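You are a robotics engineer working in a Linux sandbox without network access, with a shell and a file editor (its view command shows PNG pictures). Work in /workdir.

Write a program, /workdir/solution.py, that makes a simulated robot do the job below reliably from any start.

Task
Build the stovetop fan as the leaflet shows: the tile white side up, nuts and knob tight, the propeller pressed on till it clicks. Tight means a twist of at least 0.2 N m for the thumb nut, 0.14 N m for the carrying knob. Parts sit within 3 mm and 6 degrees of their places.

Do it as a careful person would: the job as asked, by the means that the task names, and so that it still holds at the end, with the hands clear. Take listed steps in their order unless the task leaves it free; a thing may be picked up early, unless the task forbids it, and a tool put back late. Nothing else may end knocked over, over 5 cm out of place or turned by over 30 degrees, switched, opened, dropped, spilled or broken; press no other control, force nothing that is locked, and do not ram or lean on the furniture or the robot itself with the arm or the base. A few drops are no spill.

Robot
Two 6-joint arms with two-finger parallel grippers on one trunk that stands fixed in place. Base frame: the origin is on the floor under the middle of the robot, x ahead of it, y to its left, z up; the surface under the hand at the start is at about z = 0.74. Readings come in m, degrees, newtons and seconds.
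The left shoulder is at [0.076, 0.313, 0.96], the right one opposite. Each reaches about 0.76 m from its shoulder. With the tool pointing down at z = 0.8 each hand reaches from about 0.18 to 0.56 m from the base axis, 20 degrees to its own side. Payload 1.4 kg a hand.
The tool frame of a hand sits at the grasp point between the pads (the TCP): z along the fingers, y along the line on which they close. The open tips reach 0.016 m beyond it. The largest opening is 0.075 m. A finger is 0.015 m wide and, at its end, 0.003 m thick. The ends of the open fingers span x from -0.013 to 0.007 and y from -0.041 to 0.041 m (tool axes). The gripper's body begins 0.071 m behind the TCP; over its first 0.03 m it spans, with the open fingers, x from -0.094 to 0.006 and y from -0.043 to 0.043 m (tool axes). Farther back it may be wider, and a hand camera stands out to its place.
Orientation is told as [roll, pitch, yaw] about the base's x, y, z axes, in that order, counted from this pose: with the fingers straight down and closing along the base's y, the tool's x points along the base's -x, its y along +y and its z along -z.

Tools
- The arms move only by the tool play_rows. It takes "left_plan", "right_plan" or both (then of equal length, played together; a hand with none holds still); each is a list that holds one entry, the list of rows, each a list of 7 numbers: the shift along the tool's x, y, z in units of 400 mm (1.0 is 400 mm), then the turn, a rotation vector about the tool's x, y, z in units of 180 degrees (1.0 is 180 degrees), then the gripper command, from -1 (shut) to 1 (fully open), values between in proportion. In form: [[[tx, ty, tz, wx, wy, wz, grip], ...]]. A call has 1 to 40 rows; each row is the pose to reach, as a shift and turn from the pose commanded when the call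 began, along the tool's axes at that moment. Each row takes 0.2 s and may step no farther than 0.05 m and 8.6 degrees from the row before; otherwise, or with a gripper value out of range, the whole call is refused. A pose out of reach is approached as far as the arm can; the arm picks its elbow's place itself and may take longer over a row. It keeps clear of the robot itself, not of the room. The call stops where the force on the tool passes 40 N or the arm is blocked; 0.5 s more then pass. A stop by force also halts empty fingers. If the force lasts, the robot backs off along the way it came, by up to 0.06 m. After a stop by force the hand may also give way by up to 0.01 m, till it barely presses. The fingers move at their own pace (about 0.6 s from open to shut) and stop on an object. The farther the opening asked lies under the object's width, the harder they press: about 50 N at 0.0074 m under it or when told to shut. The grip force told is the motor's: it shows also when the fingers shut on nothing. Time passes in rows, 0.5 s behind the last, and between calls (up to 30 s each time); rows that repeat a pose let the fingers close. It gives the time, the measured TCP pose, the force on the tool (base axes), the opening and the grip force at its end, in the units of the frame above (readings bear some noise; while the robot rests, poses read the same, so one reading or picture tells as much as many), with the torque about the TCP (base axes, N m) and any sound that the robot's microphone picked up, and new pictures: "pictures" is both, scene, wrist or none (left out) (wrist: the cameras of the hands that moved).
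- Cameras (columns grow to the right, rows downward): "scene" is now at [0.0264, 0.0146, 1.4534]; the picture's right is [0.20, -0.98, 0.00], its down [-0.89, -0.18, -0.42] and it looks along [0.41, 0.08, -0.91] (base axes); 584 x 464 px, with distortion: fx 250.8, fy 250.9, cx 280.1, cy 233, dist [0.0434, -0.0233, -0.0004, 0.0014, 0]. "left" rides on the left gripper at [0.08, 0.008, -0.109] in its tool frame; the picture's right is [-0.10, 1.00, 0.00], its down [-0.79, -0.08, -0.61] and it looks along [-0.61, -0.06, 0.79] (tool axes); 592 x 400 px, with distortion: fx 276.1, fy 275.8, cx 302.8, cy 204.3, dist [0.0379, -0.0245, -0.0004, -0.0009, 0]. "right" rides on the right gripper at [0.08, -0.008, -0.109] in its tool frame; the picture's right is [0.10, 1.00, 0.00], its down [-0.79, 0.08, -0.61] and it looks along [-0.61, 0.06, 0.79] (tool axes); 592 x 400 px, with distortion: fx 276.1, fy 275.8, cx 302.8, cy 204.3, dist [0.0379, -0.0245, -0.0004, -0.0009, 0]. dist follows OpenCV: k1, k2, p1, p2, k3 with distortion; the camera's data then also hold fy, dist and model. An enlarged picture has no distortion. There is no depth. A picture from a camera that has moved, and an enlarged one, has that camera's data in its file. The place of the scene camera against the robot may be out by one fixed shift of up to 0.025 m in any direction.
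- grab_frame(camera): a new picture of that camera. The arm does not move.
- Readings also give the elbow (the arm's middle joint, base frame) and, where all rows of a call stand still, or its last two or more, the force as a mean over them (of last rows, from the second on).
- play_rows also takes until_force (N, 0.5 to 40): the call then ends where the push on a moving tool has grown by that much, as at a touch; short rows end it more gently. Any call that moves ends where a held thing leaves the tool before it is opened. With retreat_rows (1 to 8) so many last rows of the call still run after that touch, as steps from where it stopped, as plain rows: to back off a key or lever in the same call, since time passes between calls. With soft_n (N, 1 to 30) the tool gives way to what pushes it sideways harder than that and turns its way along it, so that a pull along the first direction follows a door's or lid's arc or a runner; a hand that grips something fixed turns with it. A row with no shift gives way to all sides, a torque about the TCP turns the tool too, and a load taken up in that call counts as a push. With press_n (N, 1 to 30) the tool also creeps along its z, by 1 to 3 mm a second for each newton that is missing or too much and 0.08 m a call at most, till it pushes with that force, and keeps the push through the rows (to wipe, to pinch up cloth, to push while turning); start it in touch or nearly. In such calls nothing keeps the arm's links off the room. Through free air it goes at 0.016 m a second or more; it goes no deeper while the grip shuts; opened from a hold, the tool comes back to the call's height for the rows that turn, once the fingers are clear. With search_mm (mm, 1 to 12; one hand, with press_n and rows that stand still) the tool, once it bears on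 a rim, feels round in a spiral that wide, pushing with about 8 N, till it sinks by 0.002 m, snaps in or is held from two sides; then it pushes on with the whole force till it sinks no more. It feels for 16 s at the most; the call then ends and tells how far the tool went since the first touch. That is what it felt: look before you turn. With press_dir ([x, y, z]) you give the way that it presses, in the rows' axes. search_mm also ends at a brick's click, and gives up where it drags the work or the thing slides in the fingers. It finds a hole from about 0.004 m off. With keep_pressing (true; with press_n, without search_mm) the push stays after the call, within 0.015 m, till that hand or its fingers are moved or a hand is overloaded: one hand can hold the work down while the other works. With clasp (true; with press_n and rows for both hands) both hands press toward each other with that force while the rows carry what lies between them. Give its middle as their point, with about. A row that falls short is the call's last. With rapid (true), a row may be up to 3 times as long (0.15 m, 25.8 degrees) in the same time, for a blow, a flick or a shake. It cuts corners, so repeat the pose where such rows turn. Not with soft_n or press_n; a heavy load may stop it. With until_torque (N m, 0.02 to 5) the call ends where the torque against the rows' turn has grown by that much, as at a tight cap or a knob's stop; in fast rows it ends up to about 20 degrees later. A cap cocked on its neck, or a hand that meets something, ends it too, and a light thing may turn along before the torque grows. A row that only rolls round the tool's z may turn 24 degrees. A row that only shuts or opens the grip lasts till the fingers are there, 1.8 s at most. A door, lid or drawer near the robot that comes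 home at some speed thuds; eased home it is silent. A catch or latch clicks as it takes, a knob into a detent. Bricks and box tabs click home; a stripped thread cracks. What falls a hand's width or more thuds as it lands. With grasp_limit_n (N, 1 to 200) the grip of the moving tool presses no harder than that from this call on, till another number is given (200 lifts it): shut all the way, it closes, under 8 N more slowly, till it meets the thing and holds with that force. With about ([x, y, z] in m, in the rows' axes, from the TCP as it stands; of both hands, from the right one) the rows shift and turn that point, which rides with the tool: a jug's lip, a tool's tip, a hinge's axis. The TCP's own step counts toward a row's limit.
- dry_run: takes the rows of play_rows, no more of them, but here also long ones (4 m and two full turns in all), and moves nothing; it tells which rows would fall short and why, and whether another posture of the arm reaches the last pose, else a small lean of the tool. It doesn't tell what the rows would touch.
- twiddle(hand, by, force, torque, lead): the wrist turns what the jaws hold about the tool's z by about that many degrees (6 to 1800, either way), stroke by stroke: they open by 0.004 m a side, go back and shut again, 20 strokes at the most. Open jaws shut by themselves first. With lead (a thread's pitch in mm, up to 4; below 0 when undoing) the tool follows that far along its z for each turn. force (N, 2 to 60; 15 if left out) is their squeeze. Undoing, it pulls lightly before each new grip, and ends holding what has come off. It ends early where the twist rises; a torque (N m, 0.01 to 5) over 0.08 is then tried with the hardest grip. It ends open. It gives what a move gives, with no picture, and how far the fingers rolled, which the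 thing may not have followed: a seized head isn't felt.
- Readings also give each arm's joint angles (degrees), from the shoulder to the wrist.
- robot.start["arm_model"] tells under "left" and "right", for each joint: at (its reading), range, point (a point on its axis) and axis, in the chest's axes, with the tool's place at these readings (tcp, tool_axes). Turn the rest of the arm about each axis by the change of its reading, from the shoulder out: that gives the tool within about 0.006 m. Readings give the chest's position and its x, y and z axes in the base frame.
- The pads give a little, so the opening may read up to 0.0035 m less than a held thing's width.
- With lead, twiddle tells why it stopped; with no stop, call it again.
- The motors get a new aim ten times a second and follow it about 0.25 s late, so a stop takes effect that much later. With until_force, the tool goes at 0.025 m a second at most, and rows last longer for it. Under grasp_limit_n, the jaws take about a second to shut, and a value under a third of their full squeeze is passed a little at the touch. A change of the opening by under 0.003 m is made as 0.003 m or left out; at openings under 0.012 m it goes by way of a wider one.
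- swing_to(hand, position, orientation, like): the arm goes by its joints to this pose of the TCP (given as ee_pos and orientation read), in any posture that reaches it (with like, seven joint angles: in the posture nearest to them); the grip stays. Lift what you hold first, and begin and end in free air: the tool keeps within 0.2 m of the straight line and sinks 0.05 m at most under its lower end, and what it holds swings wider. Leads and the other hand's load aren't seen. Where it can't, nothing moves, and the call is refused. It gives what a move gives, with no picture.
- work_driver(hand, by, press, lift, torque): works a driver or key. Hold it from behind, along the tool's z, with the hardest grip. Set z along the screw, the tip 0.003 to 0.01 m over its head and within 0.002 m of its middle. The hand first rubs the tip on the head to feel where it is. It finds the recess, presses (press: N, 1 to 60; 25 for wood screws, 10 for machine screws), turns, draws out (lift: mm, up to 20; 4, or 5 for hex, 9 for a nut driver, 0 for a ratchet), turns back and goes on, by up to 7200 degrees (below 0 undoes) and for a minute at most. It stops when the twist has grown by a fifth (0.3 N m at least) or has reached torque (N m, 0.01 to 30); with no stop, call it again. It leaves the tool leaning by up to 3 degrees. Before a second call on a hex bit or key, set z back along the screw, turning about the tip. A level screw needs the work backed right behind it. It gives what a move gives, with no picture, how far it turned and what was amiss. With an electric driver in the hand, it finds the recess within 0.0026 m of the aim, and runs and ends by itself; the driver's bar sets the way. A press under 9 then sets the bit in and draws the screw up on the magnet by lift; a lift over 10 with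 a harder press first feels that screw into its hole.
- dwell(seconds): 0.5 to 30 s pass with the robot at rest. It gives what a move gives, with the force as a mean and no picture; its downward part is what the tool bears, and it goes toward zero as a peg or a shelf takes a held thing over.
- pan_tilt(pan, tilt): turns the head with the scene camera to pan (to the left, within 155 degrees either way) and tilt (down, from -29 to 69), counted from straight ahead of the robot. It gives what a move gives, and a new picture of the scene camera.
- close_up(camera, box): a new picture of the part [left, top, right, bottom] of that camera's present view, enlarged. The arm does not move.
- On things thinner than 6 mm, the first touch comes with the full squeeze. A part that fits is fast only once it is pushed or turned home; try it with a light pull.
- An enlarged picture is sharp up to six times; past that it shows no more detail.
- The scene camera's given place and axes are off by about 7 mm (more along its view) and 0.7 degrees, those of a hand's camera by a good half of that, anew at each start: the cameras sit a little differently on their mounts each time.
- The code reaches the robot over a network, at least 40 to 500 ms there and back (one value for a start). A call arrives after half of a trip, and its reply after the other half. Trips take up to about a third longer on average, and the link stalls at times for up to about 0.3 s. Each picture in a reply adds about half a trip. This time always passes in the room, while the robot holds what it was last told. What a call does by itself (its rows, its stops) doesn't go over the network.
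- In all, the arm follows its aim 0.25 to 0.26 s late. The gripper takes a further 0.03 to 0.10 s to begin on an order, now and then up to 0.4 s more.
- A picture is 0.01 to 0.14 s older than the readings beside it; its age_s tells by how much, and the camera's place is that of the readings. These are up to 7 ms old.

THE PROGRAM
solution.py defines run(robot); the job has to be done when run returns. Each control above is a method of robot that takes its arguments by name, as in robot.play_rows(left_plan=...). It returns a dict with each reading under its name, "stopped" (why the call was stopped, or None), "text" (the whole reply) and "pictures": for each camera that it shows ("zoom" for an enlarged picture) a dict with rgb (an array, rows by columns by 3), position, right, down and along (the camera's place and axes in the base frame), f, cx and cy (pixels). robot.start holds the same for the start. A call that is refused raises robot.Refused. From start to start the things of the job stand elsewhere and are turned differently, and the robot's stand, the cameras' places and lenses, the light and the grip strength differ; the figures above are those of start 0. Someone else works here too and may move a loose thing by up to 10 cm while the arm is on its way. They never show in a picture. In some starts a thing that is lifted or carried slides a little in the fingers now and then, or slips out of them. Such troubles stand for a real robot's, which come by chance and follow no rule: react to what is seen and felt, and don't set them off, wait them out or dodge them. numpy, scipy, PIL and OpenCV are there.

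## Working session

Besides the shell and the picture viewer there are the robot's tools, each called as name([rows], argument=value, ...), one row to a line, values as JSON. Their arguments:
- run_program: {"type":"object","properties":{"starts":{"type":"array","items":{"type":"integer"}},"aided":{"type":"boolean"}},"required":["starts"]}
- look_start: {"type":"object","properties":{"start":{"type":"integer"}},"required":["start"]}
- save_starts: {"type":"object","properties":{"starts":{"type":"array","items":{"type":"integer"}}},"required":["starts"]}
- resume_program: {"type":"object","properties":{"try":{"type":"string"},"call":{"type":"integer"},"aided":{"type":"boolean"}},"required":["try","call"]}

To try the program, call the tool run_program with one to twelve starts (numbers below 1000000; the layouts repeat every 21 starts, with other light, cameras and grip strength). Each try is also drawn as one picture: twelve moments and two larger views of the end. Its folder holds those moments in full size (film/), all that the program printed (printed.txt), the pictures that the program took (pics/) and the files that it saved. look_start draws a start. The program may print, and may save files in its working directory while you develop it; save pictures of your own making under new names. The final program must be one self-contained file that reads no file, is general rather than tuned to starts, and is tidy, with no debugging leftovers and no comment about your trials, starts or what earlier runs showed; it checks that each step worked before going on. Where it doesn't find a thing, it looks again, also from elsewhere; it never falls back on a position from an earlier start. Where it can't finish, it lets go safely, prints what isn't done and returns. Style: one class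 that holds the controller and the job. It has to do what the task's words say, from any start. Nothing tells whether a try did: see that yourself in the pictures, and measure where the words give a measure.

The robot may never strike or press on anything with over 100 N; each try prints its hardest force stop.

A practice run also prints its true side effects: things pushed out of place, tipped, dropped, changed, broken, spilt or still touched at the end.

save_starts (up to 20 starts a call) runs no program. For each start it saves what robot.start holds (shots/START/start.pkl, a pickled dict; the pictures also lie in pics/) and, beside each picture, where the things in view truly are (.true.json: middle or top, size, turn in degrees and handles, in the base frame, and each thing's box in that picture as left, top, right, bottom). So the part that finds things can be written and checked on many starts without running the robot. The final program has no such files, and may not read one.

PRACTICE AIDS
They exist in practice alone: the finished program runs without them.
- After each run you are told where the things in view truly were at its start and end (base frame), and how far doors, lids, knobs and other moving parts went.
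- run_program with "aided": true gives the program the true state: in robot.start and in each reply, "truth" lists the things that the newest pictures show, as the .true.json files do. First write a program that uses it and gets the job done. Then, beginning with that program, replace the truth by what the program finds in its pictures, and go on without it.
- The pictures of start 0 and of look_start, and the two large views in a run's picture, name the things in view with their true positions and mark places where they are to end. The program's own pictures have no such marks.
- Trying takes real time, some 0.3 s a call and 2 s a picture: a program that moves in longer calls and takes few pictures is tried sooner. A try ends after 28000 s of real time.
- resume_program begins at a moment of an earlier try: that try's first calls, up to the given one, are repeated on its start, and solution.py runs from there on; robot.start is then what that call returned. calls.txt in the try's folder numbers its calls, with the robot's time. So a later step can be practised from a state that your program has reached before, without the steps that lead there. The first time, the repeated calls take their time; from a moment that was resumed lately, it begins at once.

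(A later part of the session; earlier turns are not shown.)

```bash
cd /workdir && cat src/m_handling.py
```

```text
    # ------------------------------------------------------------ picking up and putting down

    def resting(self, part):
        """The pose of a loose part, level and, unless it lies on the fan, on the table."""
        x, y, _ = apply(inv(self.foot.pose), part.pose[:3, 3])
        on_fan = self.foot.fitted and part is not self.foot and abs(x) < 75 and -87 < y < 50
        return upright(part.pose, max(part.pose[2, 3], TABLE + 8) if on_fan else TABLE)

    def efforts(self, part, pose, ways, spare, opening, obstacles=None):
        """Yields those ways to grip the part that have room at this pose, and how awkward they are."""
        on_fan = [self.foot] if pose[2, 3] > TABLE + 4 else []
        obstacles, balls = obstacles or self.obstacles([part, *on_fan], 7), gripper_balls(opening)
        near = pack([planes @ inv(place) for shape, place in [(part.shape, pose), *[(fan.shape, fan.pose) for fan in on_fan]]
                     for planes in shape["solids"]])
        for way in ways:
            arm, hold = self.arms[way.side], pose @ grasp(part.kind, way)
            q = self.joints(arm, hold)
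            if joint_margin(q) <= spare:
                continue
            over = self.joints(arm, backed(hold) if on_fan else shift(z=15) @ backed(hold))
            margin = min(joint_margin(q), joint_margin(over) + 3)
            if margin > spare:
                placed, raised = (arm_balls(arm.side, angles + arm.offsets, np.r_[balls, SIGHT]) for angles in (q, over))
                if clearance(np.r_[placed, raised], obstacles) > 1.5 and clearance(placed[:-len(SIGHT)], near) > 1.5:
                    yield way, abs(way.tilt) + 2 * max(0, 20 - margin) + abs(q[5]) / 8 + abs(q[4] - 90) / 8

    def usable(self, part, pose, ways, spare=4, choice=25, opening=None, obstacles=None):
        """Those ways to grip the part that have room at this pose, the easiest first. The more
        setbacks a step has had, the more the order is left to chance."""
        rated = {way: effort + self.random.uniform(0, 5 * self.setbacks)
                 for way, effort in self.efforts(part, pose, ways, spare, opening or part.kind.opening, obstacles)}
        return [way for way in sorted(rated, key=rated.get) if rated[way] < min(rated.values()) + choice]

    def grips(self, part, obstacles=None):
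        """The few easiest ways in which each hand can grip the part where it stands."""
        return [way for side in SIDES
                for way in self.usable(part, self.resting(part), self.ways(part, TILTS, [side]), obstacles=obstacles)[:4]]

    def ways(self, part, tilts=TILTS, sides=SIDES):
        return [Way(side, azimuth, tilt) for side in sides for azimuth in part.kind.azimuths for tilt in tilts]

    def in_site(self, part, pose):
        """Whether the part would be in the way of the fan or of the hand in front of it, or be boxed in by the fan."""
        x, y, _ = apply(inv(SITE) @ pose, part.shape["point"][::8]).T
        if np.any((np.abs(x) < 100) & (y > -230) & (y < 95)):
            return True
        return np.hypot(x, y).min() < 200 and not any(self.efforts(
            part, pose, self.ways(part, (20, 35, 0)), 8, part.kind.opening, self.obstacles(self.parts, 7, FAN_ROOM)))

    def is_vacant(self, part, pose, keep_clear):
        """Whether the part can stand at this pose, clear of the other parts, of some points and of the building site."""
        points = apply(pose, part.shape["point"][::8])[:, :2]
        others = [apply(other.pose, other.shape["point"][::8]) for other in self.parts
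                  if other is not part and other.pose is not None and other.hand is None]
        return (all(cdist(points, other[:, :2]).min() > 35 for other in [*others, *keep_clear])
                and (part is self.foot or not self.in_site(part, pose)))

    def plan_hop(self, part, ways, wanted=None, keep_clear=()):
        """One of the ways to grip the part, and a place to put it from which it can be gripped as
        wanted, or at least more easily than now."""
        @functools.cache
        def worth(x, y, yaw):
            pose = standing(x, y, yaw)
            if not self.is_vacant(part, pose, keep_clear):
                return 0
            return 2 if wanted is None or any(self.efforts(part, pose, wanted, 14, part.kind.opening)) else 1

        spots = sorted(SPOTS, key=lambda spot: np.linalg.norm(spot - part.pose[:2, 3]))
        best = (-np.inf, None, None)
        for spot, way in itertools.product(spots, ways):
            outward = heading(spot - shoulder(way.side)[:2]) - way.azimuth
            for swing in (0, -20, 20, -40, 40, -60, 60, -70, 70, -85, 85):
                pose = standing(*spot, outward + swing)
                merit = worth(*spot, (outward + swing) * bool(part.kind.period))
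                score = self.random.random() * 30 - np.linalg.norm(spot - [400, 0]) / 5 + abs(swing) / 4
                if (merit == 2 or merit and score > best[0]) and self.usable(part, pose, [way], 8):
                    if merit == 2:
                        return way, pose
                    best = (score, way, pose)
        if best[1] is None:
            raise Setback(f"there is no place to put the {part.name}")
        return best[1:]

    def hop(self, part, wanted=None, keep_clear=()):
        """Moves a part on the table toward where it can be gripped as wanted."""
        ways = self.grips(part)
        if ways:
            way, pose = self.plan_hop(part, ways, wanted, keep_clear)
            self.pick(part, way)
            self.put(part, pose)
        elif keep_clear:
            raise Setback(f"no hand can take the {part.name}")
        else:
            self.make_reachable(part)

    def make_reachable(self, part):
        """For a part that no hand can grip: moves aside what is in the way, or draws the part nearer."""
        others = [other for other in self.parts if other is not part and not other.fitted and other.pose is not None]
        pose, choices = self.resting(part), []
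        courses = [(self.arms[way.side], [pose @ grasp(part.kind, way), shift(z=15) @ backed(pose @ grasp(part.kind, way))],
                    np.r_[gripper_balls(part.kind.opening), SIGHT])
                   for way in self.grips(part, self.obstacles([part, *others], 7))]
        for arm, tools, balls in courses or self.drags(part):
            swept = np.concatenate([arm_balls(arm.side, inverse(arm.side, tool), balls) for tool in tools])
            blockers = [other for other in others if clearance(swept, pack(moved(other.shape, other.pose)["solids"])) < 10]
            choices.append((sum(other.kind.size for other in blockers), blockers, swept, arm, tools))
        if not choices:
            raise Setback(f"no hand can reach the {part.name}")
        _, blockers, swept, arm, tools = min(choices, key=lambda choice: choice[0])
        if blockers:
            self.hop(blockers[0], None, [swept[swept[:, 2] - swept[:, 3] < TABLE + 110]])
        else:
            self.draw_nearer(part, arm, tools)

    def drags(self, part):
        """Yields the ways to draw the part nearer, with the shut fingers sloping over its far edge: the
        arm, the poses of its tool, and the balls of all that moves."""
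        pose, points = self.resting(part), part.shape["point"]
        crown = apply(pose, points[np.abs(points[:, 2] - part.kind.top) < 5])
        middle = apply(pose, [*part.kind.grip[:2], part.kind.top])
        for arm, swing, roll, tilt in itertools.product(self.arms.values(), (0, -20, 20), (90, -90), (52, 58)):
            frame = standing(*middle[:2], heading(middle - shoulder(arm.side)) + swing, middle[2])
            edge = max(apply(inv(frame), crown), key=lambda point: (abs(point[1]) < 8, point @ [1, 0, 1.4]))
            tool = frame @ shift(edge[0] + 8, 0, edge[2] - 1.5) @ pointing(0, tilt) @ turn(Z, roll) @ shift(z=-TIP[2])
            tools = [shift(*-frame[:3, 0] * distance) @ tool for distance in (0, 35, 70)]
            if all(joint_margin(self.joints(arm, tool)) > 2 for tool in tools):
                yield arm, tools, np.r_[gripper_balls(0), part_balls(part.shape, inv(tool) @ pose)]

    def draw_nearer(self, part, arm, tools):
        """Presses the shut fingers lightly on the far edge of the part and draws it along the table."""
        believed, way = part.pose[:3, 3], (tools[-1] - tools[0])[:3, 3]
        self.park(self.other(arm))
        self.grip(arm, 0)
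        for move, up, reach in ((self.travel, 40, 22), (self.slide, 12, 6)):
            move(arm, shift(*part.pose[:3, 3] - believed + up * Z) @ tools[0])
            self.approach(part, arm, reach)
        tool = shift(*part.pose[:3, 3] - believed) @ tools[0]
        self.slide(arm, tool, .2, False)
        self.bear(arm, -3.5 * Z, [0, 0, TIP[2]])
        self.slide(arm, tool, .2, False)
        self.slide(arm, shift(*way) @ tool, .15, False)
        self.ease(arm)
        self.slide(arm, shift(z=40) @ self.tool(arm))
        part.pose = shift(*way) @ part.pose
        self.approach(part, arm, 25)

    def tip_over(self, part):
        """Takes a fallen part with the tool sloping one way, and puts it down with the tool sloping the
        other way. Where the slopes fall short of a quarter turn, it comes down a little cocked."""
        way = self.fetch(part, tipping_ways(part.kind))
        change = turn(Z, way.azimuth + 180 * (way.tilt < 0)) @ part.kind.rest @ inv(part.kind.onto.rest)
        part.in_hand, part.hold = part.in_hand @ change, inv(change) @ part.hold
        self.lay(part, part.kind.onto, part.pose)
        part.way = Way(way.side, round(heading(part.hold[:3, 1]) - 90), steepest(part.kind, way.tilt - 90 * np.sign(way.tilt)))
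        place = self.plan_hop(part, [part.way], tipping_ways(part.kind) if part.kind.onto else None)[1]
        pose = place @ grasp(part.kind, part.way) @ part.in_hand
        self.put(part, shift(z=TABLE - apply(pose, part.shape["point"])[:, 2].min()) @ pose)

    def make_ready(self, part):
        """Finds a part that is lost, and sets it upright if it has fallen over."""
        if part.pose is None:
            self.search(part)
        if part.name in self.fallen:
            self.examine(part)
        while part.kind.onto:
            self.tip_over(part)
        if part is self.block:
            self.find_front(part)

    def fetch(self, part, wanted):
        """Gets the part into a hand in one of the wanted ways, with regrips on the table as needed."""
        for _ in range(7):
            ways = self.usable(part, self.resting(part), wanted, 8)
            if ways:
                self.pick(part, ways[0])
                return ways[0]
            self.hop(part, wanted)
        raise Setback(f"the {part.name} does not come to lie as needed")

    def pick(self, part, way):
        arm, kind = self.arms[way.side], part.kind
        hold, self.handled = grasp(kind, way), part.name
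        self.park(self.other(arm))
        self.grip(arm, kind.opening)
        self.travel(arm, shift(z=15) @ backed(part.pose @ hold))
        self.approach(part, arm, 22)
        self.slide(arm, backed(upright(part.pose) @ hold))
        self.approach(part, arm, 6)
        self.slide(arm, upright(part.pose) @ hold, free=False)
        for attempt in range(8):
            if not self.sight(part, arm.side, 3):
                raise Setback(f"the {part.name} is not between the fingers")
            goal = upright(part.pose) @ hold
            miss = (apply(goal, kind.pad) - apply(self.tool(arm), kind.pad)) * [1, 1, 2]
            if np.linalg.norm(miss) < 1.8 + attempt / 5 + kind.size / 100:
                break
            self.nudge(arm, goal, kind.pad, np.diag([1, 1, 2, .7, .7, .7]), False)
        self.grip(arm, 0)
        part.in_hand, part.hold = centred(inv(self.tool(arm)) @ upright(part.pose), hold), hold
        part.hand, part.way, part.width, part.clarity, part.fitted, arm.load = arm, way, arm.width, .8, False, part
        self.inspect(arm, doubt=4)
        arm.bare_sag, arm.moves = arm.sag, np.full(6, 0 if kind.size > 50 else 2)
        self.slide(arm, shift(z=40) @ self.tool(arm) @ shift(z=-10))
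        self.inspect(arm, doubt=4)

    def inspect(self, arm, picture=None, strict=True, doubt=.5):
        """Checks that the hand holds its part, and finds how it sits between the fingers. It is taken
        to have slid by no more than the doubt, unless a pose farther off fits much better."""
        part = arm.load
        if arm.width < 3 or strict and not part.kind.width - 5 < arm.width < part.kind.widest + 2.5:
            raise Setback(f"the fingers do not hold the {part.name}")
        picture = picture or self.zoom(arm.side, apply(self.tool(arm) @ part.in_hand, part.shape["point"]), 6)
        pad = self.tool(arm) @ shift(*part.kind.pad)
        pose, expected = self.tool(arm) @ part.in_hand, self.tool(arm) @ centred(part.in_hand, part.hold)

        def known(slid):
            return [picture], leeway([slid, .4, slid, .7, min(4, 2 * slid), 1], inv(pose) @ pad), self.blockers([part])

        found, quality = fit_pose(part.shape, pose, *known(doubt), .55 + doubt / 8, expected)
        if quality < part.clarity - .1:
            guesses = [pad @ turn(Y, angle) @ inv(pad) @ pose for angle in range(-20, 21, 5)]
            other, merit = max(fit_pose(part.shape, pose, *known(4), 3, expected),
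                               search_pose(part.shape, guesses, *known(4)), key=lambda fit: fit[1])
            if merit > quality + .1:
                found, quality = other, merit
        if quality >= SEEN - .07:
            part.in_hand, part.clarity = inv(self.tool(arm)) @ found, quality
        elif strict:
            raise Setback(f"the {part.name} does not show between the fingers")

    def put(self, part, pose):
        """Stands the held part on the table."""
        arm = part.hand
        self.travel(arm, shift(z=30) @ pose @ inv(part.in_hand))
        self.inspect(arm, strict=False)
        self.slide(arm, shift(z=6) @ pose @ inv(part.in_hand))
        self.slide(arm, shift(z=-4) @ pose @ inv(part.in_hand), .1, False)
        self.release(arm, part.kind.opening)
        part.pose, part.fitted = upright(part.pose, TABLE), False
        self.withdraw(arm)
        self.approach(part, arm, 10)

    def release(self, arm, opening):
        part = arm.load
        part.pose, part.hand, part.fitted, arm.load = self.tool(arm) @ part.in_hand, None, True, None
        arm.sag = arm.bare_sag
        self.let_go(arm, opening)

    def withdraw(self, arm):
        self.slide(arm, backed(self.tool(arm)))

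    def set_up_foot(self):
        """Clears the building site and stands the foot on it."""
        for part in self.parts[1:] * 3:
            if part.pose is not None and self.in_site(part, self.resting(part)):
                self.hop(part)
        self.make_ready(self.foot)
        self.fetch(self.foot, self.usable(self.foot, SITE, self.ways(self.foot), 8, 100))
        self.put(self.foot, SITE)
        self.calibrate()
        self.foot.fitted = True
```

```bash
cd /workdir && cat src/n_fitting.py
```

```text
    # ------------------------------------------------------------ fitting parts to the fan

    def look_at_fan(self, arm, point, reach=4, margin=36):
        """Finds the fan with the hand's camera, most exactly round this point of it."""
        fan = self.foot
        pictures = [self.zoom(arm.side, apply(fan.pose, fan.shape["point"]), reach + 3),
                    self.zoom(arm.side, apply(fan.pose, [point]), margin)]
        stiffness, blockers = leeway([20, 20, 5, 1, 1, 5]), self.blockers([fan])
        pose, quality = fit_pose(fan.shape, fan.pose, pictures, stiffness, blockers, min(reach, 4), upright(fan.pose))
        if quality < SEEN or reach > 4:
            guesses = [upright(fan.pose) @ turn(Z, yaw) for yaw in range(-9, 10, 3)]
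            pose, quality = search_pose(fan.shape, guesses, pictures, stiffness, blockers, 20)
        if quality < SEEN:
            raise Setback("the fan does not show")
        fan.pose = pose
        return pictures[1]

    def watch(self, arm, seat, reach=4):
        """Looks at the fan and at the held part. Gives the part's pose as seen from its seat."""
        part = arm.load
        point = apply(inv(self.foot.pose) @ self.tool(arm) @ part.in_hand, part.kind.middle * [1, 1, 0])
        if self.viewers:
            self.inspect(arm)
            self.watch_across(arm, point, reach)
        else:
            self.inspect(arm, self.look_at_fan(arm, point, reach))
        if angle_between((part.hold @ part.in_hand)[:3, 2], Z) > 14:
            raise Setback(f"the {part.name} has turned between the fingers")
        return inv(self.foot.pose @ seat) @ self.tool(arm) @ part.in_hand

    def post(self, viewer, point, swings, tilts, nearest):
        """Sets a hand's camera where it sees the fan round this point from the side."""
        for swing, tilt in itertools.product(swings, tilts):
            tool = self.viewpoint(viewer, apply(self.foot.pose, point), swing, tilt, nearest)
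            if tool is not None:
                self.visit(viewer, tool)
                return self.enlist(viewer, point)
        raise Setback(f"the {viewer.side} camera finds no place to watch from")

    def enlist(self, viewer, point):
        """Has that camera watch from now on; each has a pose of its own for the fan."""
        believed = self.foot.pose
        self.look_at_fan(viewer, point, 15)
        viewer.fan, self.foot.pose = self.foot.pose, believed
        self.viewers.append(viewer)

    def watch_across(self, arm, point, reach):
        """The held part hides the fan from its own hand, so other cameras look at both."""
        fan, part = self.foot, arm.load
        held, believed, pictures = self.tool(arm) @ part.in_hand, fan.pose, []
        for viewer in self.viewers:
            fan.pose = viewer.fan
            picture = self.look_at_fan(viewer, point, 2, 85 if part is self.block else 55)
            viewer.fan, fan.pose = fan.pose, believed
            pictures.append(dict(picture, pose=believed @ inv(viewer.fan) @ picture["pose"]))
        known = (pictures, leeway([8, 8, 8, 2, 2, 2]), self.blockers([part]))
        pose, quality = fit_pose(part.shape, held, *known)
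        if quality < SEEN + .1 or reach > 4:
            pose, quality = search_pose(part.shape, [held], *known, 15)
        if quality < SEEN:
            raise Setback(f"the {part.name} does not show at the fan")
        fan.pose = held @ inv(pose) @ believed

    def hand_for(self, arm, seat):
        """The tool's pose that has the held part at this place on the fan; a round part keeps its turn."""
        part, goal = arm.load, self.foot.pose @ seat
        yaw = heading((inv(goal) @ self.tool(arm) @ part.in_hand)[:3, 0])
        return goal @ turn(Z, yaw - wrap(yaw, part.kind.period or 1e-3)) @ inv(part.in_hand)

    def stroke(self, arm):
        """How the held part's underside moves for a degree of the shoulder, which alone lowers it most surely."""
        point = arm.load.in_hand[:3, 3]
        return self.tool(arm)[:3, :3] @ jacobian(arm.side, arm.q + arm.offsets, point)[:3, 1]

    def line_up(self, arm, entry, exact):
        """Brings the held part just over the entry, so that a stroke of the shoulder takes it in."""
        for attempt in range(16):
            self.watch(arm, entry)
            slope = self.stroke(arm) / self.stroke(arm)[2]
            goal, point = shift(*slope * 4) @ self.hand_for(arm, entry), arm.load.in_hand[:3, 3]
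            weights = np.diag([1, 1, .2, .5, .5, arm.load.kind.size / 100 if arm.load.kind.period else .05])
            weights[:2, 2] = -slope[:2]
            now = self.tool(arm) @ shift(*point)
            error = weights @ np.kron(np.eye(2), now[:3, :3]) @ to_twist(inv(now) @ goal @ shift(*point))
            if np.hypot(*error[:2]) < exact * (1 + attempt / 10) and np.abs(error[2:]).max() < .55 + attempt / 30:
                return
            self.nudge(arm, goal, point, weights)
        raise Setback(f"the {arm.load.name} does not come to rest over its place")

    def sink(self, arm, entry, depth):
        """Lowers the held part by the shoulder, aiming a little beyond that depth. Gives where it got to."""
        height = (inv(self.foot.pose @ entry) @ self.tool(arm) @ arm.load.in_hand)[2, 3]
        self.follow(arm, [arm.q + np.eye(6)[1] * (height + depth + 4) / -self.stroke(arm)[2]], .1, False)
        return self.watch(arm, entry)[:3, 3]

    def descend(self, arm, entry, depth, exact):
        """Lines the held part up over the entry and lowers it. Gives where it got to."""
        self.slide(arm, shift(z=8) @ self.hand_for(arm, entry))
        self.line_up(arm, entry, exact)
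        return self.sink(arm, entry, depth)

    def enter(self, arm, seat, rise, depth, exact):
        """Lowers the held part till it is that deep in what guides it to its seat. Each try goes to the
        likeliest spot that has not been touched yet; the camera is least sure along its view."""
        along = unit((inv(self.foot.pose @ seat) @ self.camera(arm.side)["pose"])[:3, 2] * [1, 1, 0])
        spots = np.array([(x, y, 0) for x, y in itertools.product(np.arange(-15, 16) / 5, repeat=2)])
        odds = np.exp(-.5 * ((spots @ along / .9) ** 2 + (spots @ np.cross(Z, along) / .35) ** 2))
        for _ in range(12):
            aim = spots[np.argmax(odds)]
            reached = aim + self.descend(arm, seat @ shift(*aim + rise * Z), depth, exact)
            if reached[2] < -.6 * depth:
                return
            odds *= 1 - .9 * np.exp(-.5 * np.sum((spots - reached)[:, :2] ** 2, 1) / .45 ** 2)
        raise Setback(f"the {arm.load.name} does not go in")

    def lean_in(self, part, seat, rise, tilts, angle, level, nook=None):
        """For a seat that fits too closely for a straight drop: the part goes in cocked by the angle, with
        its near edge or corner first. That is drawn into the nook there, aiming at this level over the
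        seat, and the part drops flat when it is let go."""
        arm, half = self.bring(part, seat, rise, tilts), part.kind.width / 2
        nook = np.sign(apply(inv(self.foot.pose), shoulder(arm.side))) * [1, 1, 0] if nook is None else nook

        def cocked(off, up):
            return seat @ shift(*nook * (half - off) + Z * up) @ turn(unit(np.cross(Z, nook)), angle) @ shift(*-nook * half)

        self.watch(arm, seat, 15)
        self.descend(arm, cocked(2.5, rise), rise, .9)
        for pull in (4, 5, 7, 9, 11, 13):
            before = self.watch(arm, seat)[:3, 3] * nook
            self.slide(arm, self.hand_for(arm, cocked(-pull, level)), .15, False)
            after = self.watch(arm, seat)[:3, 3] * nook
            if after[:2].min() > -.5 and np.max(after - before) < .5:
                break
        self.release(arm, part.kind.width + 10)
        self.withdraw(arm)
        return arm

    def slot_in(self, part, seat, rise, tilts):
        """For a pocket on a wall: the part slides down that wall under a light push, lower edge first."""
        arm, entry = self.bring(part, seat, rise, tilts), seat @ shift(z=rise) @ turn(X, 4)
        back = unit(apply(inv(self.foot.pose @ seat), shoulder(arm.side)) * [1, 1, 0])
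        self.watch(arm, seat, 15)
        for _ in range(8):
            self.slide(arm, self.hand_for(arm, shift(*2.5 * back + 9 * Z) @ entry))
            self.line_up(arm, shift(*1.5 * back + 3 * Z) @ entry, 1.2)
            goal, point = self.tool(arm), part.in_hand[:3, 3]
            self.bear(arm, 2.3 * self.foot.pose[:3, 1], point)
            for _ in range(6):
                self.nudge(arm, goal, point, np.diag([1, 1, .3, 1, 1, 1]), False)
                aside = self.watch(arm, entry)[0, 3]
                goal = shift(*-aside * self.foot.pose[:3, 0]) @ self.tool(arm)
                if abs(aside) < .3:
                    break
            depth = -self.sink(arm, entry, 6)[2]
            self.ease(arm)
            if depth > 4:
                return self.settle(arm, seat, 2)
        raise Setback(f"the {part.name} does not go in")

    def settle(self, arm, seat, slack):
        """Lowers the held part in its guide till it is within the slack of its seat, and lets it go."""
        for _ in range(4):
            if self.watch(arm, seat)[2, 3] < slack:
                break
            self.slide(arm, shift(z=-2) @ self.hand_for(arm, seat), .15, False)
        self.release(arm, arm.load.kind.width + 10)
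        self.withdraw(arm)
        return arm

    def is_in_view(self, part, seat, eye):
        """Whether the fan leaves most of a part at this place in sight."""
        points = apply(seat, part.shape["point"][::4])
        return hidden(points, apply(inv(self.foot.pose), eye), self.foot.shape["solids"], -.5).mean() < .3

    def bring(self, part, seat, rise, tilts, sides=SIDES):
        """Fetches the part and holds it over its seat, in a way that has room there and lets the camera see it."""
        entry = seat @ shift(z=rise + 4)
        ways = [way for way in self.ways(part, tilts, sides) if self.is_in_view(
            part, entry, (self.foot.pose @ entry @ grasp(part.kind, way) @ self.arms[way.side].mount)[:3, 3])]
        wanted = {way._replace(azimuth=(way.azimuth - yaw) % 360): yaw
                  for way in self.usable(part, self.foot.pose @ seat, ways, 6, opening=part.kind.width + 8)[::-1]
                  for yaw in range(0, 360, part.kind.period or part.kind.azimuths.step)}
        way = self.fetch(part, list(wanted))
        arm = part.hand
        self.travel(arm, self.foot.pose @ seat @ shift(z=rise + 25) @ turn(Z, wanted[way]) @ inv(part.in_hand))
        return arm

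    def insert(self, part, seat, rise, tilts, sides=SIDES, slack=1):
        """Lowers the part over its studs and lets it go on its seat."""
        arm = self.bring(part, seat, rise, tilts, sides)
        if part is self.block:
            self.post(self.other(arm), apply(seat, [0, 0, rise + 14]), (0, -20, 20), (30, 20, 10), 230)
        self.watch(arm, seat, 15)
        self.enter(arm, seat, rise, min(rise, 5), .35)
        self.settle(arm, seat, slack)
        if self.viewers:
            self.park(arm)
            arm = self.viewers.pop()
            self.foot.pose = arm.fan
        return arm

    def measure(self, arm, part, seat):
        """The pose of a part on the fan as seen from its seat, or None if it is not there. It is looked
        at from two sides; an arm, if given, is at one of them already."""
        fan, point, views = self.foot, apply(seat, part.kind.middle), []
        stands = itertools.product((arm or self.front, self.other(arm or self.front)), (0, -50, 50), (30, 10))
        for viewer, swing, tilt in [(arm, None, None)] * (arm is not None) + list(stands):
            tool = self.tool(arm) if swing is None else self.viewpoint(viewer, apply(fan.pose, point), swing, tilt, 170)
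            if tool is None or not self.is_in_view(part, seat, (tool @ viewer.mount)[:3, 3]):
                continue
            eye = apply(inv(fan.pose) @ tool, viewer.mount[:3, 3])
            if any(angle_between(eye - point, view["pose"][:3, 3] - point) < 35 for view in views):
                continue
            if swing is not None:
                if viewer is not arm:
                    self.park(self.other(viewer))
                self.visit(viewer, tool)
            picture = self.look_at_fan(viewer, point, 4 if swing is None else 15, part.kind.size / 2 + 16)
            views.append(dict(picture, pose=inv(fan.pose) @ picture["pose"]))
            if len(views) == 2:
                break
        known = (views, leeway([3, 3, 3, 3, 3, 3]), fan.shape["solids"])
        pose, quality = fit_pose(part.shape, seat, *known)
        if views and quality < SEEN + .15:
            guesses = [seat @ turn(Z, yaw) for yaw in range(0, part.kind.period % 360 or 1, 6)]
            pose, quality = max((pose, quality), search_pose(part.shape, guesses, *known, 8), key=lambda fit: fit[1])
        return inv(seat) @ pose if quality > SEEN + .05 else None

    def confirm(self, arm, part, seat):
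        """Checks that the part sits in its place; gives that place, with the turn that the part has in it."""
        yaw = heading((inv(self.foot.pose @ seat) @ part.pose)[:3, 0])
        seat = seat @ turn(Z, yaw - wrap(yaw, part.kind.period if part.kind.keyed else 1e-3))
        error = self.measure(arm, part, seat)
        if error is None or not is_seated(part.kind, error):
            raise Setback(f"the {part.name} does not sit in its place")
        return seat @ standing(*to_twist(error)[[0, 1, 5]] / 2, 0)
```

```bash
cd /workdir && cat src/o_a_screwing.py src/o_z_pressing.py src/p_job.py
```

```text
    # ------------------------------------------------------------ nuts and knob

    def sweep(self, arm, part, seat):
        """The tool's poses on the fan along the longest stroke in which it has room to turn the part on."""
        best = []
        for tilt in (0, 10):
            ways = [Way(arm.side, azimuth % 360, tilt) for azimuth in range(720, 0, -SWEEP_STEP)]
            efforts = dict(self.efforts(part, self.foot.pose @ seat, set(ways), 3, part.kind.width + 8))
            for easy, run in itertools.groupby(ways, lambda way: efforts.get(way, 99) - tilt < 30):
                run = list(run)
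                if easy:
                    best = max(best, run[max(0, len(run) // 2 - 12):][:25], key=len)
        return [seat @ grasp(part.kind, way) for way in best]

    def twist(self, arm):
        """The torque with which the tool turns something on, the wrist's own friction included."""
        return -arm.torque @ self.tool(arm)[:3, 2]

    def straddle(self, arm, part, tool):
        """Centres the open fingers on a part of the fan; the tool's pose is given on the fan."""
        for _ in range(4):
            self.look_at_fan(arm, apply(tool, part.kind.pad))
            goal = self.foot.pose @ tool
            if np.linalg.norm(apply(goal, part.kind.pad) - apply(self.tool(arm), part.kind.pad)) < 1.8:
                break
            self.nudge(arm, goal, part.kind.pad, np.diag([1, 1, 1, .5, .5, .2]), False)

    def run_down(self, arm, part, sweep, strokes):
        """Turns the part with so many strokes of a light grip, or till it begins to resist."""
        wide, light = part.kind.width + 8, part.width - 2
        path = [self.joints(arm, self.foot.pose @ tool) for tool in sweep]
        for _ in range(strokes):
            back = self.lead(arm, path[::-1], 1)
            forth = self.lead(arm, path[1:], 1, path[0], back[-1])
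            part.height -= descent(sweep)
            self.insist(arm, [arm.aim, *back, back[-1], back[-1], *forth],
                        [wide] * (len(back) + 2) + [light] * (len(forth) + 1))
            if self.twist(arm) > RESISTING:
                part.height = 0
                break
        self.let_go(arm, wide)

    def tighten(self, arm, part, sweep, torque):
        """One stroke in small steps, with a hard grip that also presses the fan to the table. It ends
        at the torque, or where the fingers or the fan slip."""
        self.follow(arm, [self.joints(arm, self.foot.pose @ tool) for tool in sweep[::-1]], 1, False)
        self.straddle(arm, part, sweep[0])
        self.grip(arm, 0)
        if abs(arm.width - part.kind.width) > 4:
            raise Setback(f"the fingers do not hold the {part.name}")
        tool, last, twists, turned, strained = self.tool(arm), arm.q, [0, 0], 0, 0
        axis = shift(*apply(tool, part.kind.pad))
        self.bear(arm, -PRESS * Z, part.kind.pad)
        self.insist(arm, self.lead(arm, [last] * 3, 1))
        while turned < SWEEP_STEP * (len(sweep) - 1) and strained < 22:
            if np.mean(twists[-2:]) > torque or twists[-1] > torque + .06:
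                break
            step = np.clip(25 * (torque - max(twists[-1], part.twist)), 1.5, 9)
            turned, strained = turned + step, (strained + step) * (max(twists[-2:]) > RESISTING)
            q = self.joints(arm, axis @ turn(Z, -turned) @ inv(axis) @ tool)
            self.bear(arm, -PRESS * Z, part.kind.pad)
            self.insist(arm, self.lead(arm, [q], 1, last, arm.aim))
            last = q
            twists.append(self.twist(arm))
        part.twist = max(np.convolve(twists, [.5, .5]).max(), max(twists) - .06)
        self.let_go(arm, part.kind.width + 8)

    def screw_down(self, part, seat, torque):
        """Runs a part that sits on its stud down the thread, and tightens it. Gives the arm that did it."""
        fan = self.foot
        arm, sweep = max(((arm, self.sweep(arm, part, seat @ shift(z=2.5))) for arm in self.arms.values()),
                         key=lambda choice: len(choice[1]))
        if len(sweep) < 5:
            raise Setback(f"there is no room to turn the {part.name}")
        self.park(self.other(arm))
        self.grip(arm, part.kind.width + 8)
        self.travel(arm, fan.pose @ shift(z=22) @ sweep[-1])
        self.look_at_fan(arm, seat[:3, 3], 15)
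        self.slide(arm, fan.pose @ sweep[-1], free=False)
        while part.height - .35 > descent(sweep):
            self.look_at_fan(arm, seat[:3, 3])
            self.run_down(arm, part, sweep, int(min(part.height - .35, 2) / descent(sweep)))
        for _ in range(int(3 / descent(sweep))):
            if part.twist < torque - .05:
                self.look_at_fan(arm, seat[:3, 3])
                self.tighten(arm, part, sweep, torque)
        tight, part.twist = part.twist >= torque - .05, min(part.twist, torque - .1)
        self.slide(arm, shift(z=25) @ self.tool(arm))
        if not tight:
            raise Setback(f"the {part.name} does not get tight")
        return arm
    # ------------------------------------------------------------ the propeller

    def shove(self, goal):
        """Slides the fan over the table to this pose, by its fins or else by its plate, unless it is about there."""
        fan, off = self.foot, to_twist(inv(self.foot.pose) @ goal)
        if np.hypot(*off[:2]) < 35 and abs(off[5]) < 15:
            return
        part, seat = (self.block, self.seats["block"]) if "block" in self.seats else (fan, np.eye(4))
        ways = [way for way in self.ways(part, (0, 20)) if part is fan or way.azimuth % 180]
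        ways = [way for way in self.usable(part, fan.pose @ seat, ways, 2, 100)
                if joint_margin(self.joints(self.arms[way.side], goal @ seat @ grasp(part.kind, way))) > 8]
        if not ways:
            raise Setback("no hand can move the fan")
        arm, tool = self.arms[ways[0].side], seat @ grasp(part.kind, ways[0])
        self.park(self.other(arm))
        self.grip(arm, OPEN)
        self.travel(arm, fan.pose @ shift(z=50) @ tool)
        self.look_at_fan(arm, apply(tool, part.kind.pad), 15)
        self.slide(arm, fan.pose @ tool, free=False)
        self.straddle(arm, part, tool)
        self.grip(arm, 0)
        self.slide(arm, upright(goal, fan.pose[2, 3]) @ inv(upright(fan.pose)) @ self.tool(arm), .3, False)
        fan.pose = upright(self.tool(arm) @ inv(tool), fan.pose[2, 3])
        self.let_go(arm, OPEN)
        self.slide(arm, shift(z=50) @ self.tool(arm))
        self.look_at_fan(arm, apply(tool, part.kind.pad), 15)

    def brace(self, arm, seat):
        """Grips the fins from behind, in line with this seat."""
        fan, block = self.foot, self.block
        tools = [shift(0, 18, seat[2, 3]) @ pointing(-90, tilt) @ shift(*-block.kind.pad) for tilt in (80, 70, 60)]
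        tool = max(tools, key=lambda tool: min(10, joint_margin(self.joints(arm, fan.pose @ tool))))
        self.grip(arm, OPEN)
        self.travel(arm, fan.pose @ shift(y=40) @ tool)
        self.look_at_fan(arm, tool[:3, 3], 15)
        self.slide(arm, fan.pose @ tool, free=False)
        self.straddle(arm, block, tool)
        self.grip(arm, 0)
        if abs(arm.width - block.kind.width) > 5:
            raise Setback("the fingers do not hold the fins")

    def thread_on(self, arm, seat, rise):
        """Steers the held part onto its shaft, as far as it slides freely. The joints that bear no
        weight advance it most surely."""
        point, pushes = arm.load.in_hand[:3, 3], 0
        self.slide(arm, self.hand_for(arm, seat @ shift(z=rise + 7)))
        for _ in range(50):
            x, y, z = self.watch(arm, seat)[:3, 3]
            pushes += z < rise - 1.5
            if z < 3.5 or pushes > 5:
                return z
            axes = (self.foot.pose @ seat)[:3, :3]
            weights = np.diag([1, 1, .5, .4, .4, .2]) @ np.kron(np.eye(2), axes.T)
            if np.hypot(x, y) < .9 + max(0, z - rise - 3) / 2 or pushes:
                goal = shift(*-axes @ [x, y + .5 * bool(pushes), 4]) @ self.tool(arm)
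                self.nudge(arm, goal, point, weights, z > rise + 4, [1, 0, 0, bool(pushes), 1, 1])
            else:
                self.nudge(arm, self.hand_for(arm, seat @ shift(z=max(z, rise + 2.5))), point, weights)
        raise Setback(f"the {arm.load.name} does not go on its shaft")

    def squeeze(self, stances, force):
        """Both hands push toward each other along the fan's axis, from these joint angles."""
        plans = {}
        for arm, sign in ((self.front, 1), (self.rear, -1)):
            self.bear(arm, sign * force * self.foot.pose[:3, 1] - 2 * Z, [0, 0, 10])
            aim = within_limits(stances[arm.side] + self.allowance(arm, arm.q))
            plans[arm.side + "_plan"] = [self.rows(arm, [*np.linspace(arm.aim, aim, 9)[1:], aim, aim], [0] * 10)]
            arm.aim = aim
        reply = self.call("play_rows", **plans)
        if reply["stopped"]:
            for arm in self.arms.values():
                arm.aim = arm.q
        return reply

    def press_on(self, part, seat):
        """One hand holds the fins, and the other presses the part on its shaft, harder and harder till it clicks."""
        fan, front, rear = self.foot, self.front, self.rear
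        self.bring(part, seat, 12, (-10, -20), [front.side])
        self.post(rear, apply(seat, [0, 0, 16]), (25, 35, 15), (40,), 290)
        self.enlist(self.head, apply(seat, [0, 0, 16]))
        self.watch(front, seat, 15)
        self.thread_on(front, seat, 11.8)
        fan.pose, self.viewers = rear.fan, []
        self.brace(rear, seat)
        stances = {side: arm.q for side, arm in self.arms.items()}
        for force in range(4, 57, 4):
            reply = self.squeeze(stances, force)
            if reply.get("heard") or reply["stopped"]:
                break
        for share in (.5, 0):
            self.squeeze(stances, force * share)
        if not reply.get("heard"):
            raise Setback(f"the {part.name} does not click")
        self.release(front, part.kind.opening)
        self.let_go(rear, OPEN)
        for arm in (front, rear):
            self.slide(arm, self.tool(arm) @ shift(z=-40))
        self.park(rear)
        return front
    # ------------------------------------------------------------ the job

    def get_ready(self):
        """Finds out where the cameras and the tools truly are, and where the parts lie."""
        for arm in self.arms.values():
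            self.find_mount(arm)
        self.cameras["scene"] = make_picture(self.call("pan_tilt", pan=0, tilt=55)["pictures"]["scene"])
        self.survey()
        if self.foot.pose is None:
            self.search(self.foot)
        self.calibrate()
        self.survey()

    def choose(self, name):
        """The loose part of that name that lies on the fan already, or else nearest to it."""
        return min((part for part in self.parts if part.name == name),
                   key=lambda part: np.inf if part.pose is None else np.linalg.norm((part.pose - self.foot.pose)[:2, 3]))

    def review(self, part, seat, travel):
        """After a setback: looks whether a part that was let go on the fan, or is lost, sits in its place."""
        seat = seat @ shift(z=travel / 2)
        error = self.measure(None, part, seat)
        part.pose = None if error is None else self.foot.pose @ seat @ error
        part.fitted = error is not None and is_seated(part.kind, error, travel / 2)

    def fit(self, name, seat, place, *details, torque=0, site=SITE):
        """Places a part of that name by the given means, tightens it if it has a thread, checks it, and
        counts it to the fan from then on."""
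        fan, part, arm, travel = self.foot, self.choose(name), None, THREAD if torque else 0
        if part.fitted or part.pose is None:
            self.review(part, seat, travel)
        if not part.fitted:
            self.shove(site)
            self.make_ready(part)
            part.height, part.twist = travel, 0
            arm = place(part, seat @ shift(z=travel), *details)
            if torque:
                self.confirm(arm, part, seat @ shift(z=travel))
        if torque:
            arm = self.screw_down(part, seat, torque)
        self.seats[name] = self.confirm(arm, part, seat)
        fan.shape = union(fan.shape, moved(part.shape, self.seats[name]))
        self.parts = [other for other in self.parts if other is not part]

    def steps(self):
        """The leaflet's steps, by name."""
        def spacer(x):
            self.fit("spacer", shift(x, 0, 74), self.insert, 29, (0, 10, 20))

        def nut(x):
            self.fit("nut", shift(x, 0, 90.6), self.insert, 7, (30, 35, 40), [self.front.side], 2.5, torque=.43)

        return {
            "finding the parts": self.get_ready,
            "the foot": self.set_up_foot,
            "the thermometer": lambda: self.fit("thermometer", shift(0, -58, 8), self.lean_in, 5, (35, 40), 7, 1, -Y),
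            "the tile": lambda: self.fit("tile", shift(0, 0, 73.4), self.lean_in, 2.9, (0, 10, 20), 4.5, -3.5),
            "the first spacer": lambda: spacer(60),
            "the second spacer": lambda: spacer(-60),
            "the finned block": lambda: self.fit("block", shift(0, 0, 84), self.insert, 19, (0, 10, 20), [self.rear.side]),
            "the first thumb nut": lambda: nut(-60),
            "the second thumb nut": lambda: nut(60),
            "the knob": lambda: self.fit("knob", self.seats["block"] @ shift(z=91.5), self.insert, 3.2, (0, 10),
                                         SIDES, 2.5, torque=.34),
            "the motor": lambda: self.fit("motor", self.seats["block"] @ shift(0, -26.4, 39.6), self.slot_in, 28.2, (40, 45)),
            "the propeller": lambda: self.fit("propeller", self.seats["motor"] @ shift(0, -31.5, 15) @ turn(X, 90),
                                              self.press_on, site=ABEAM),
        }

    def free_hands(self):
        """Puts down what the hands hold, and draws them back."""
        self.viewers = []
        for arm in self.arms.values():
            part = arm.load
            self.ease(arm)
            if part is not None and arm.width < 3:
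                part.pose, part.hand, arm.load, arm.sag = None, None, None, arm.bare_sag
        for arm in sorted(self.arms.values(), key=lambda arm: arm.load is None):
            if arm.load is not None:
                self.slide(arm, shift(*35 * (self.tool(arm) @ arm.load.in_hand)[:3, 2]) @ self.tool(arm), free=False)
            elif self.room(arm)(arm.q) < 20 or self.tool(arm)[2, 3] < TABLE + 120:
                self.grip(arm, min(OPEN, arm.width + 12))
                self.withdraw(arm)
        for arm in self.arms.values():
            if arm.load is not None:
                self.park(self.other(arm))
                self.put(arm.load, self.plan_hop(arm.load, [arm.load.way])[1])

    def attempt(self, task):
        """Does a task; after a setback, frees the hands, looks round and tries again. Tells whether it worked."""
        for self.setbacks in range(8):
            try:
                if self.setbacks:
                    self.free_hands()
                    self.survey()
                task()
                return True
            except (Setback, self.robot.Refused) as setback:
                print(f"setback: {setback}")
                self.fallen.add(self.handled)
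        return False

    def clear_away(self):
        self.free_hands()
        for arm in self.arms.values():
            self.park(arm)

    def build(self):
        left = self.steps()
        for name, step in list(left.items()):
            if not self.attempt(step):
                break
            del left[name]
        self.attempt(self.clear_away)
        print("not done: " + ", ".join(left) if left else "the fan is built")


def run(robot):
    FanBuilder(robot).build()
```

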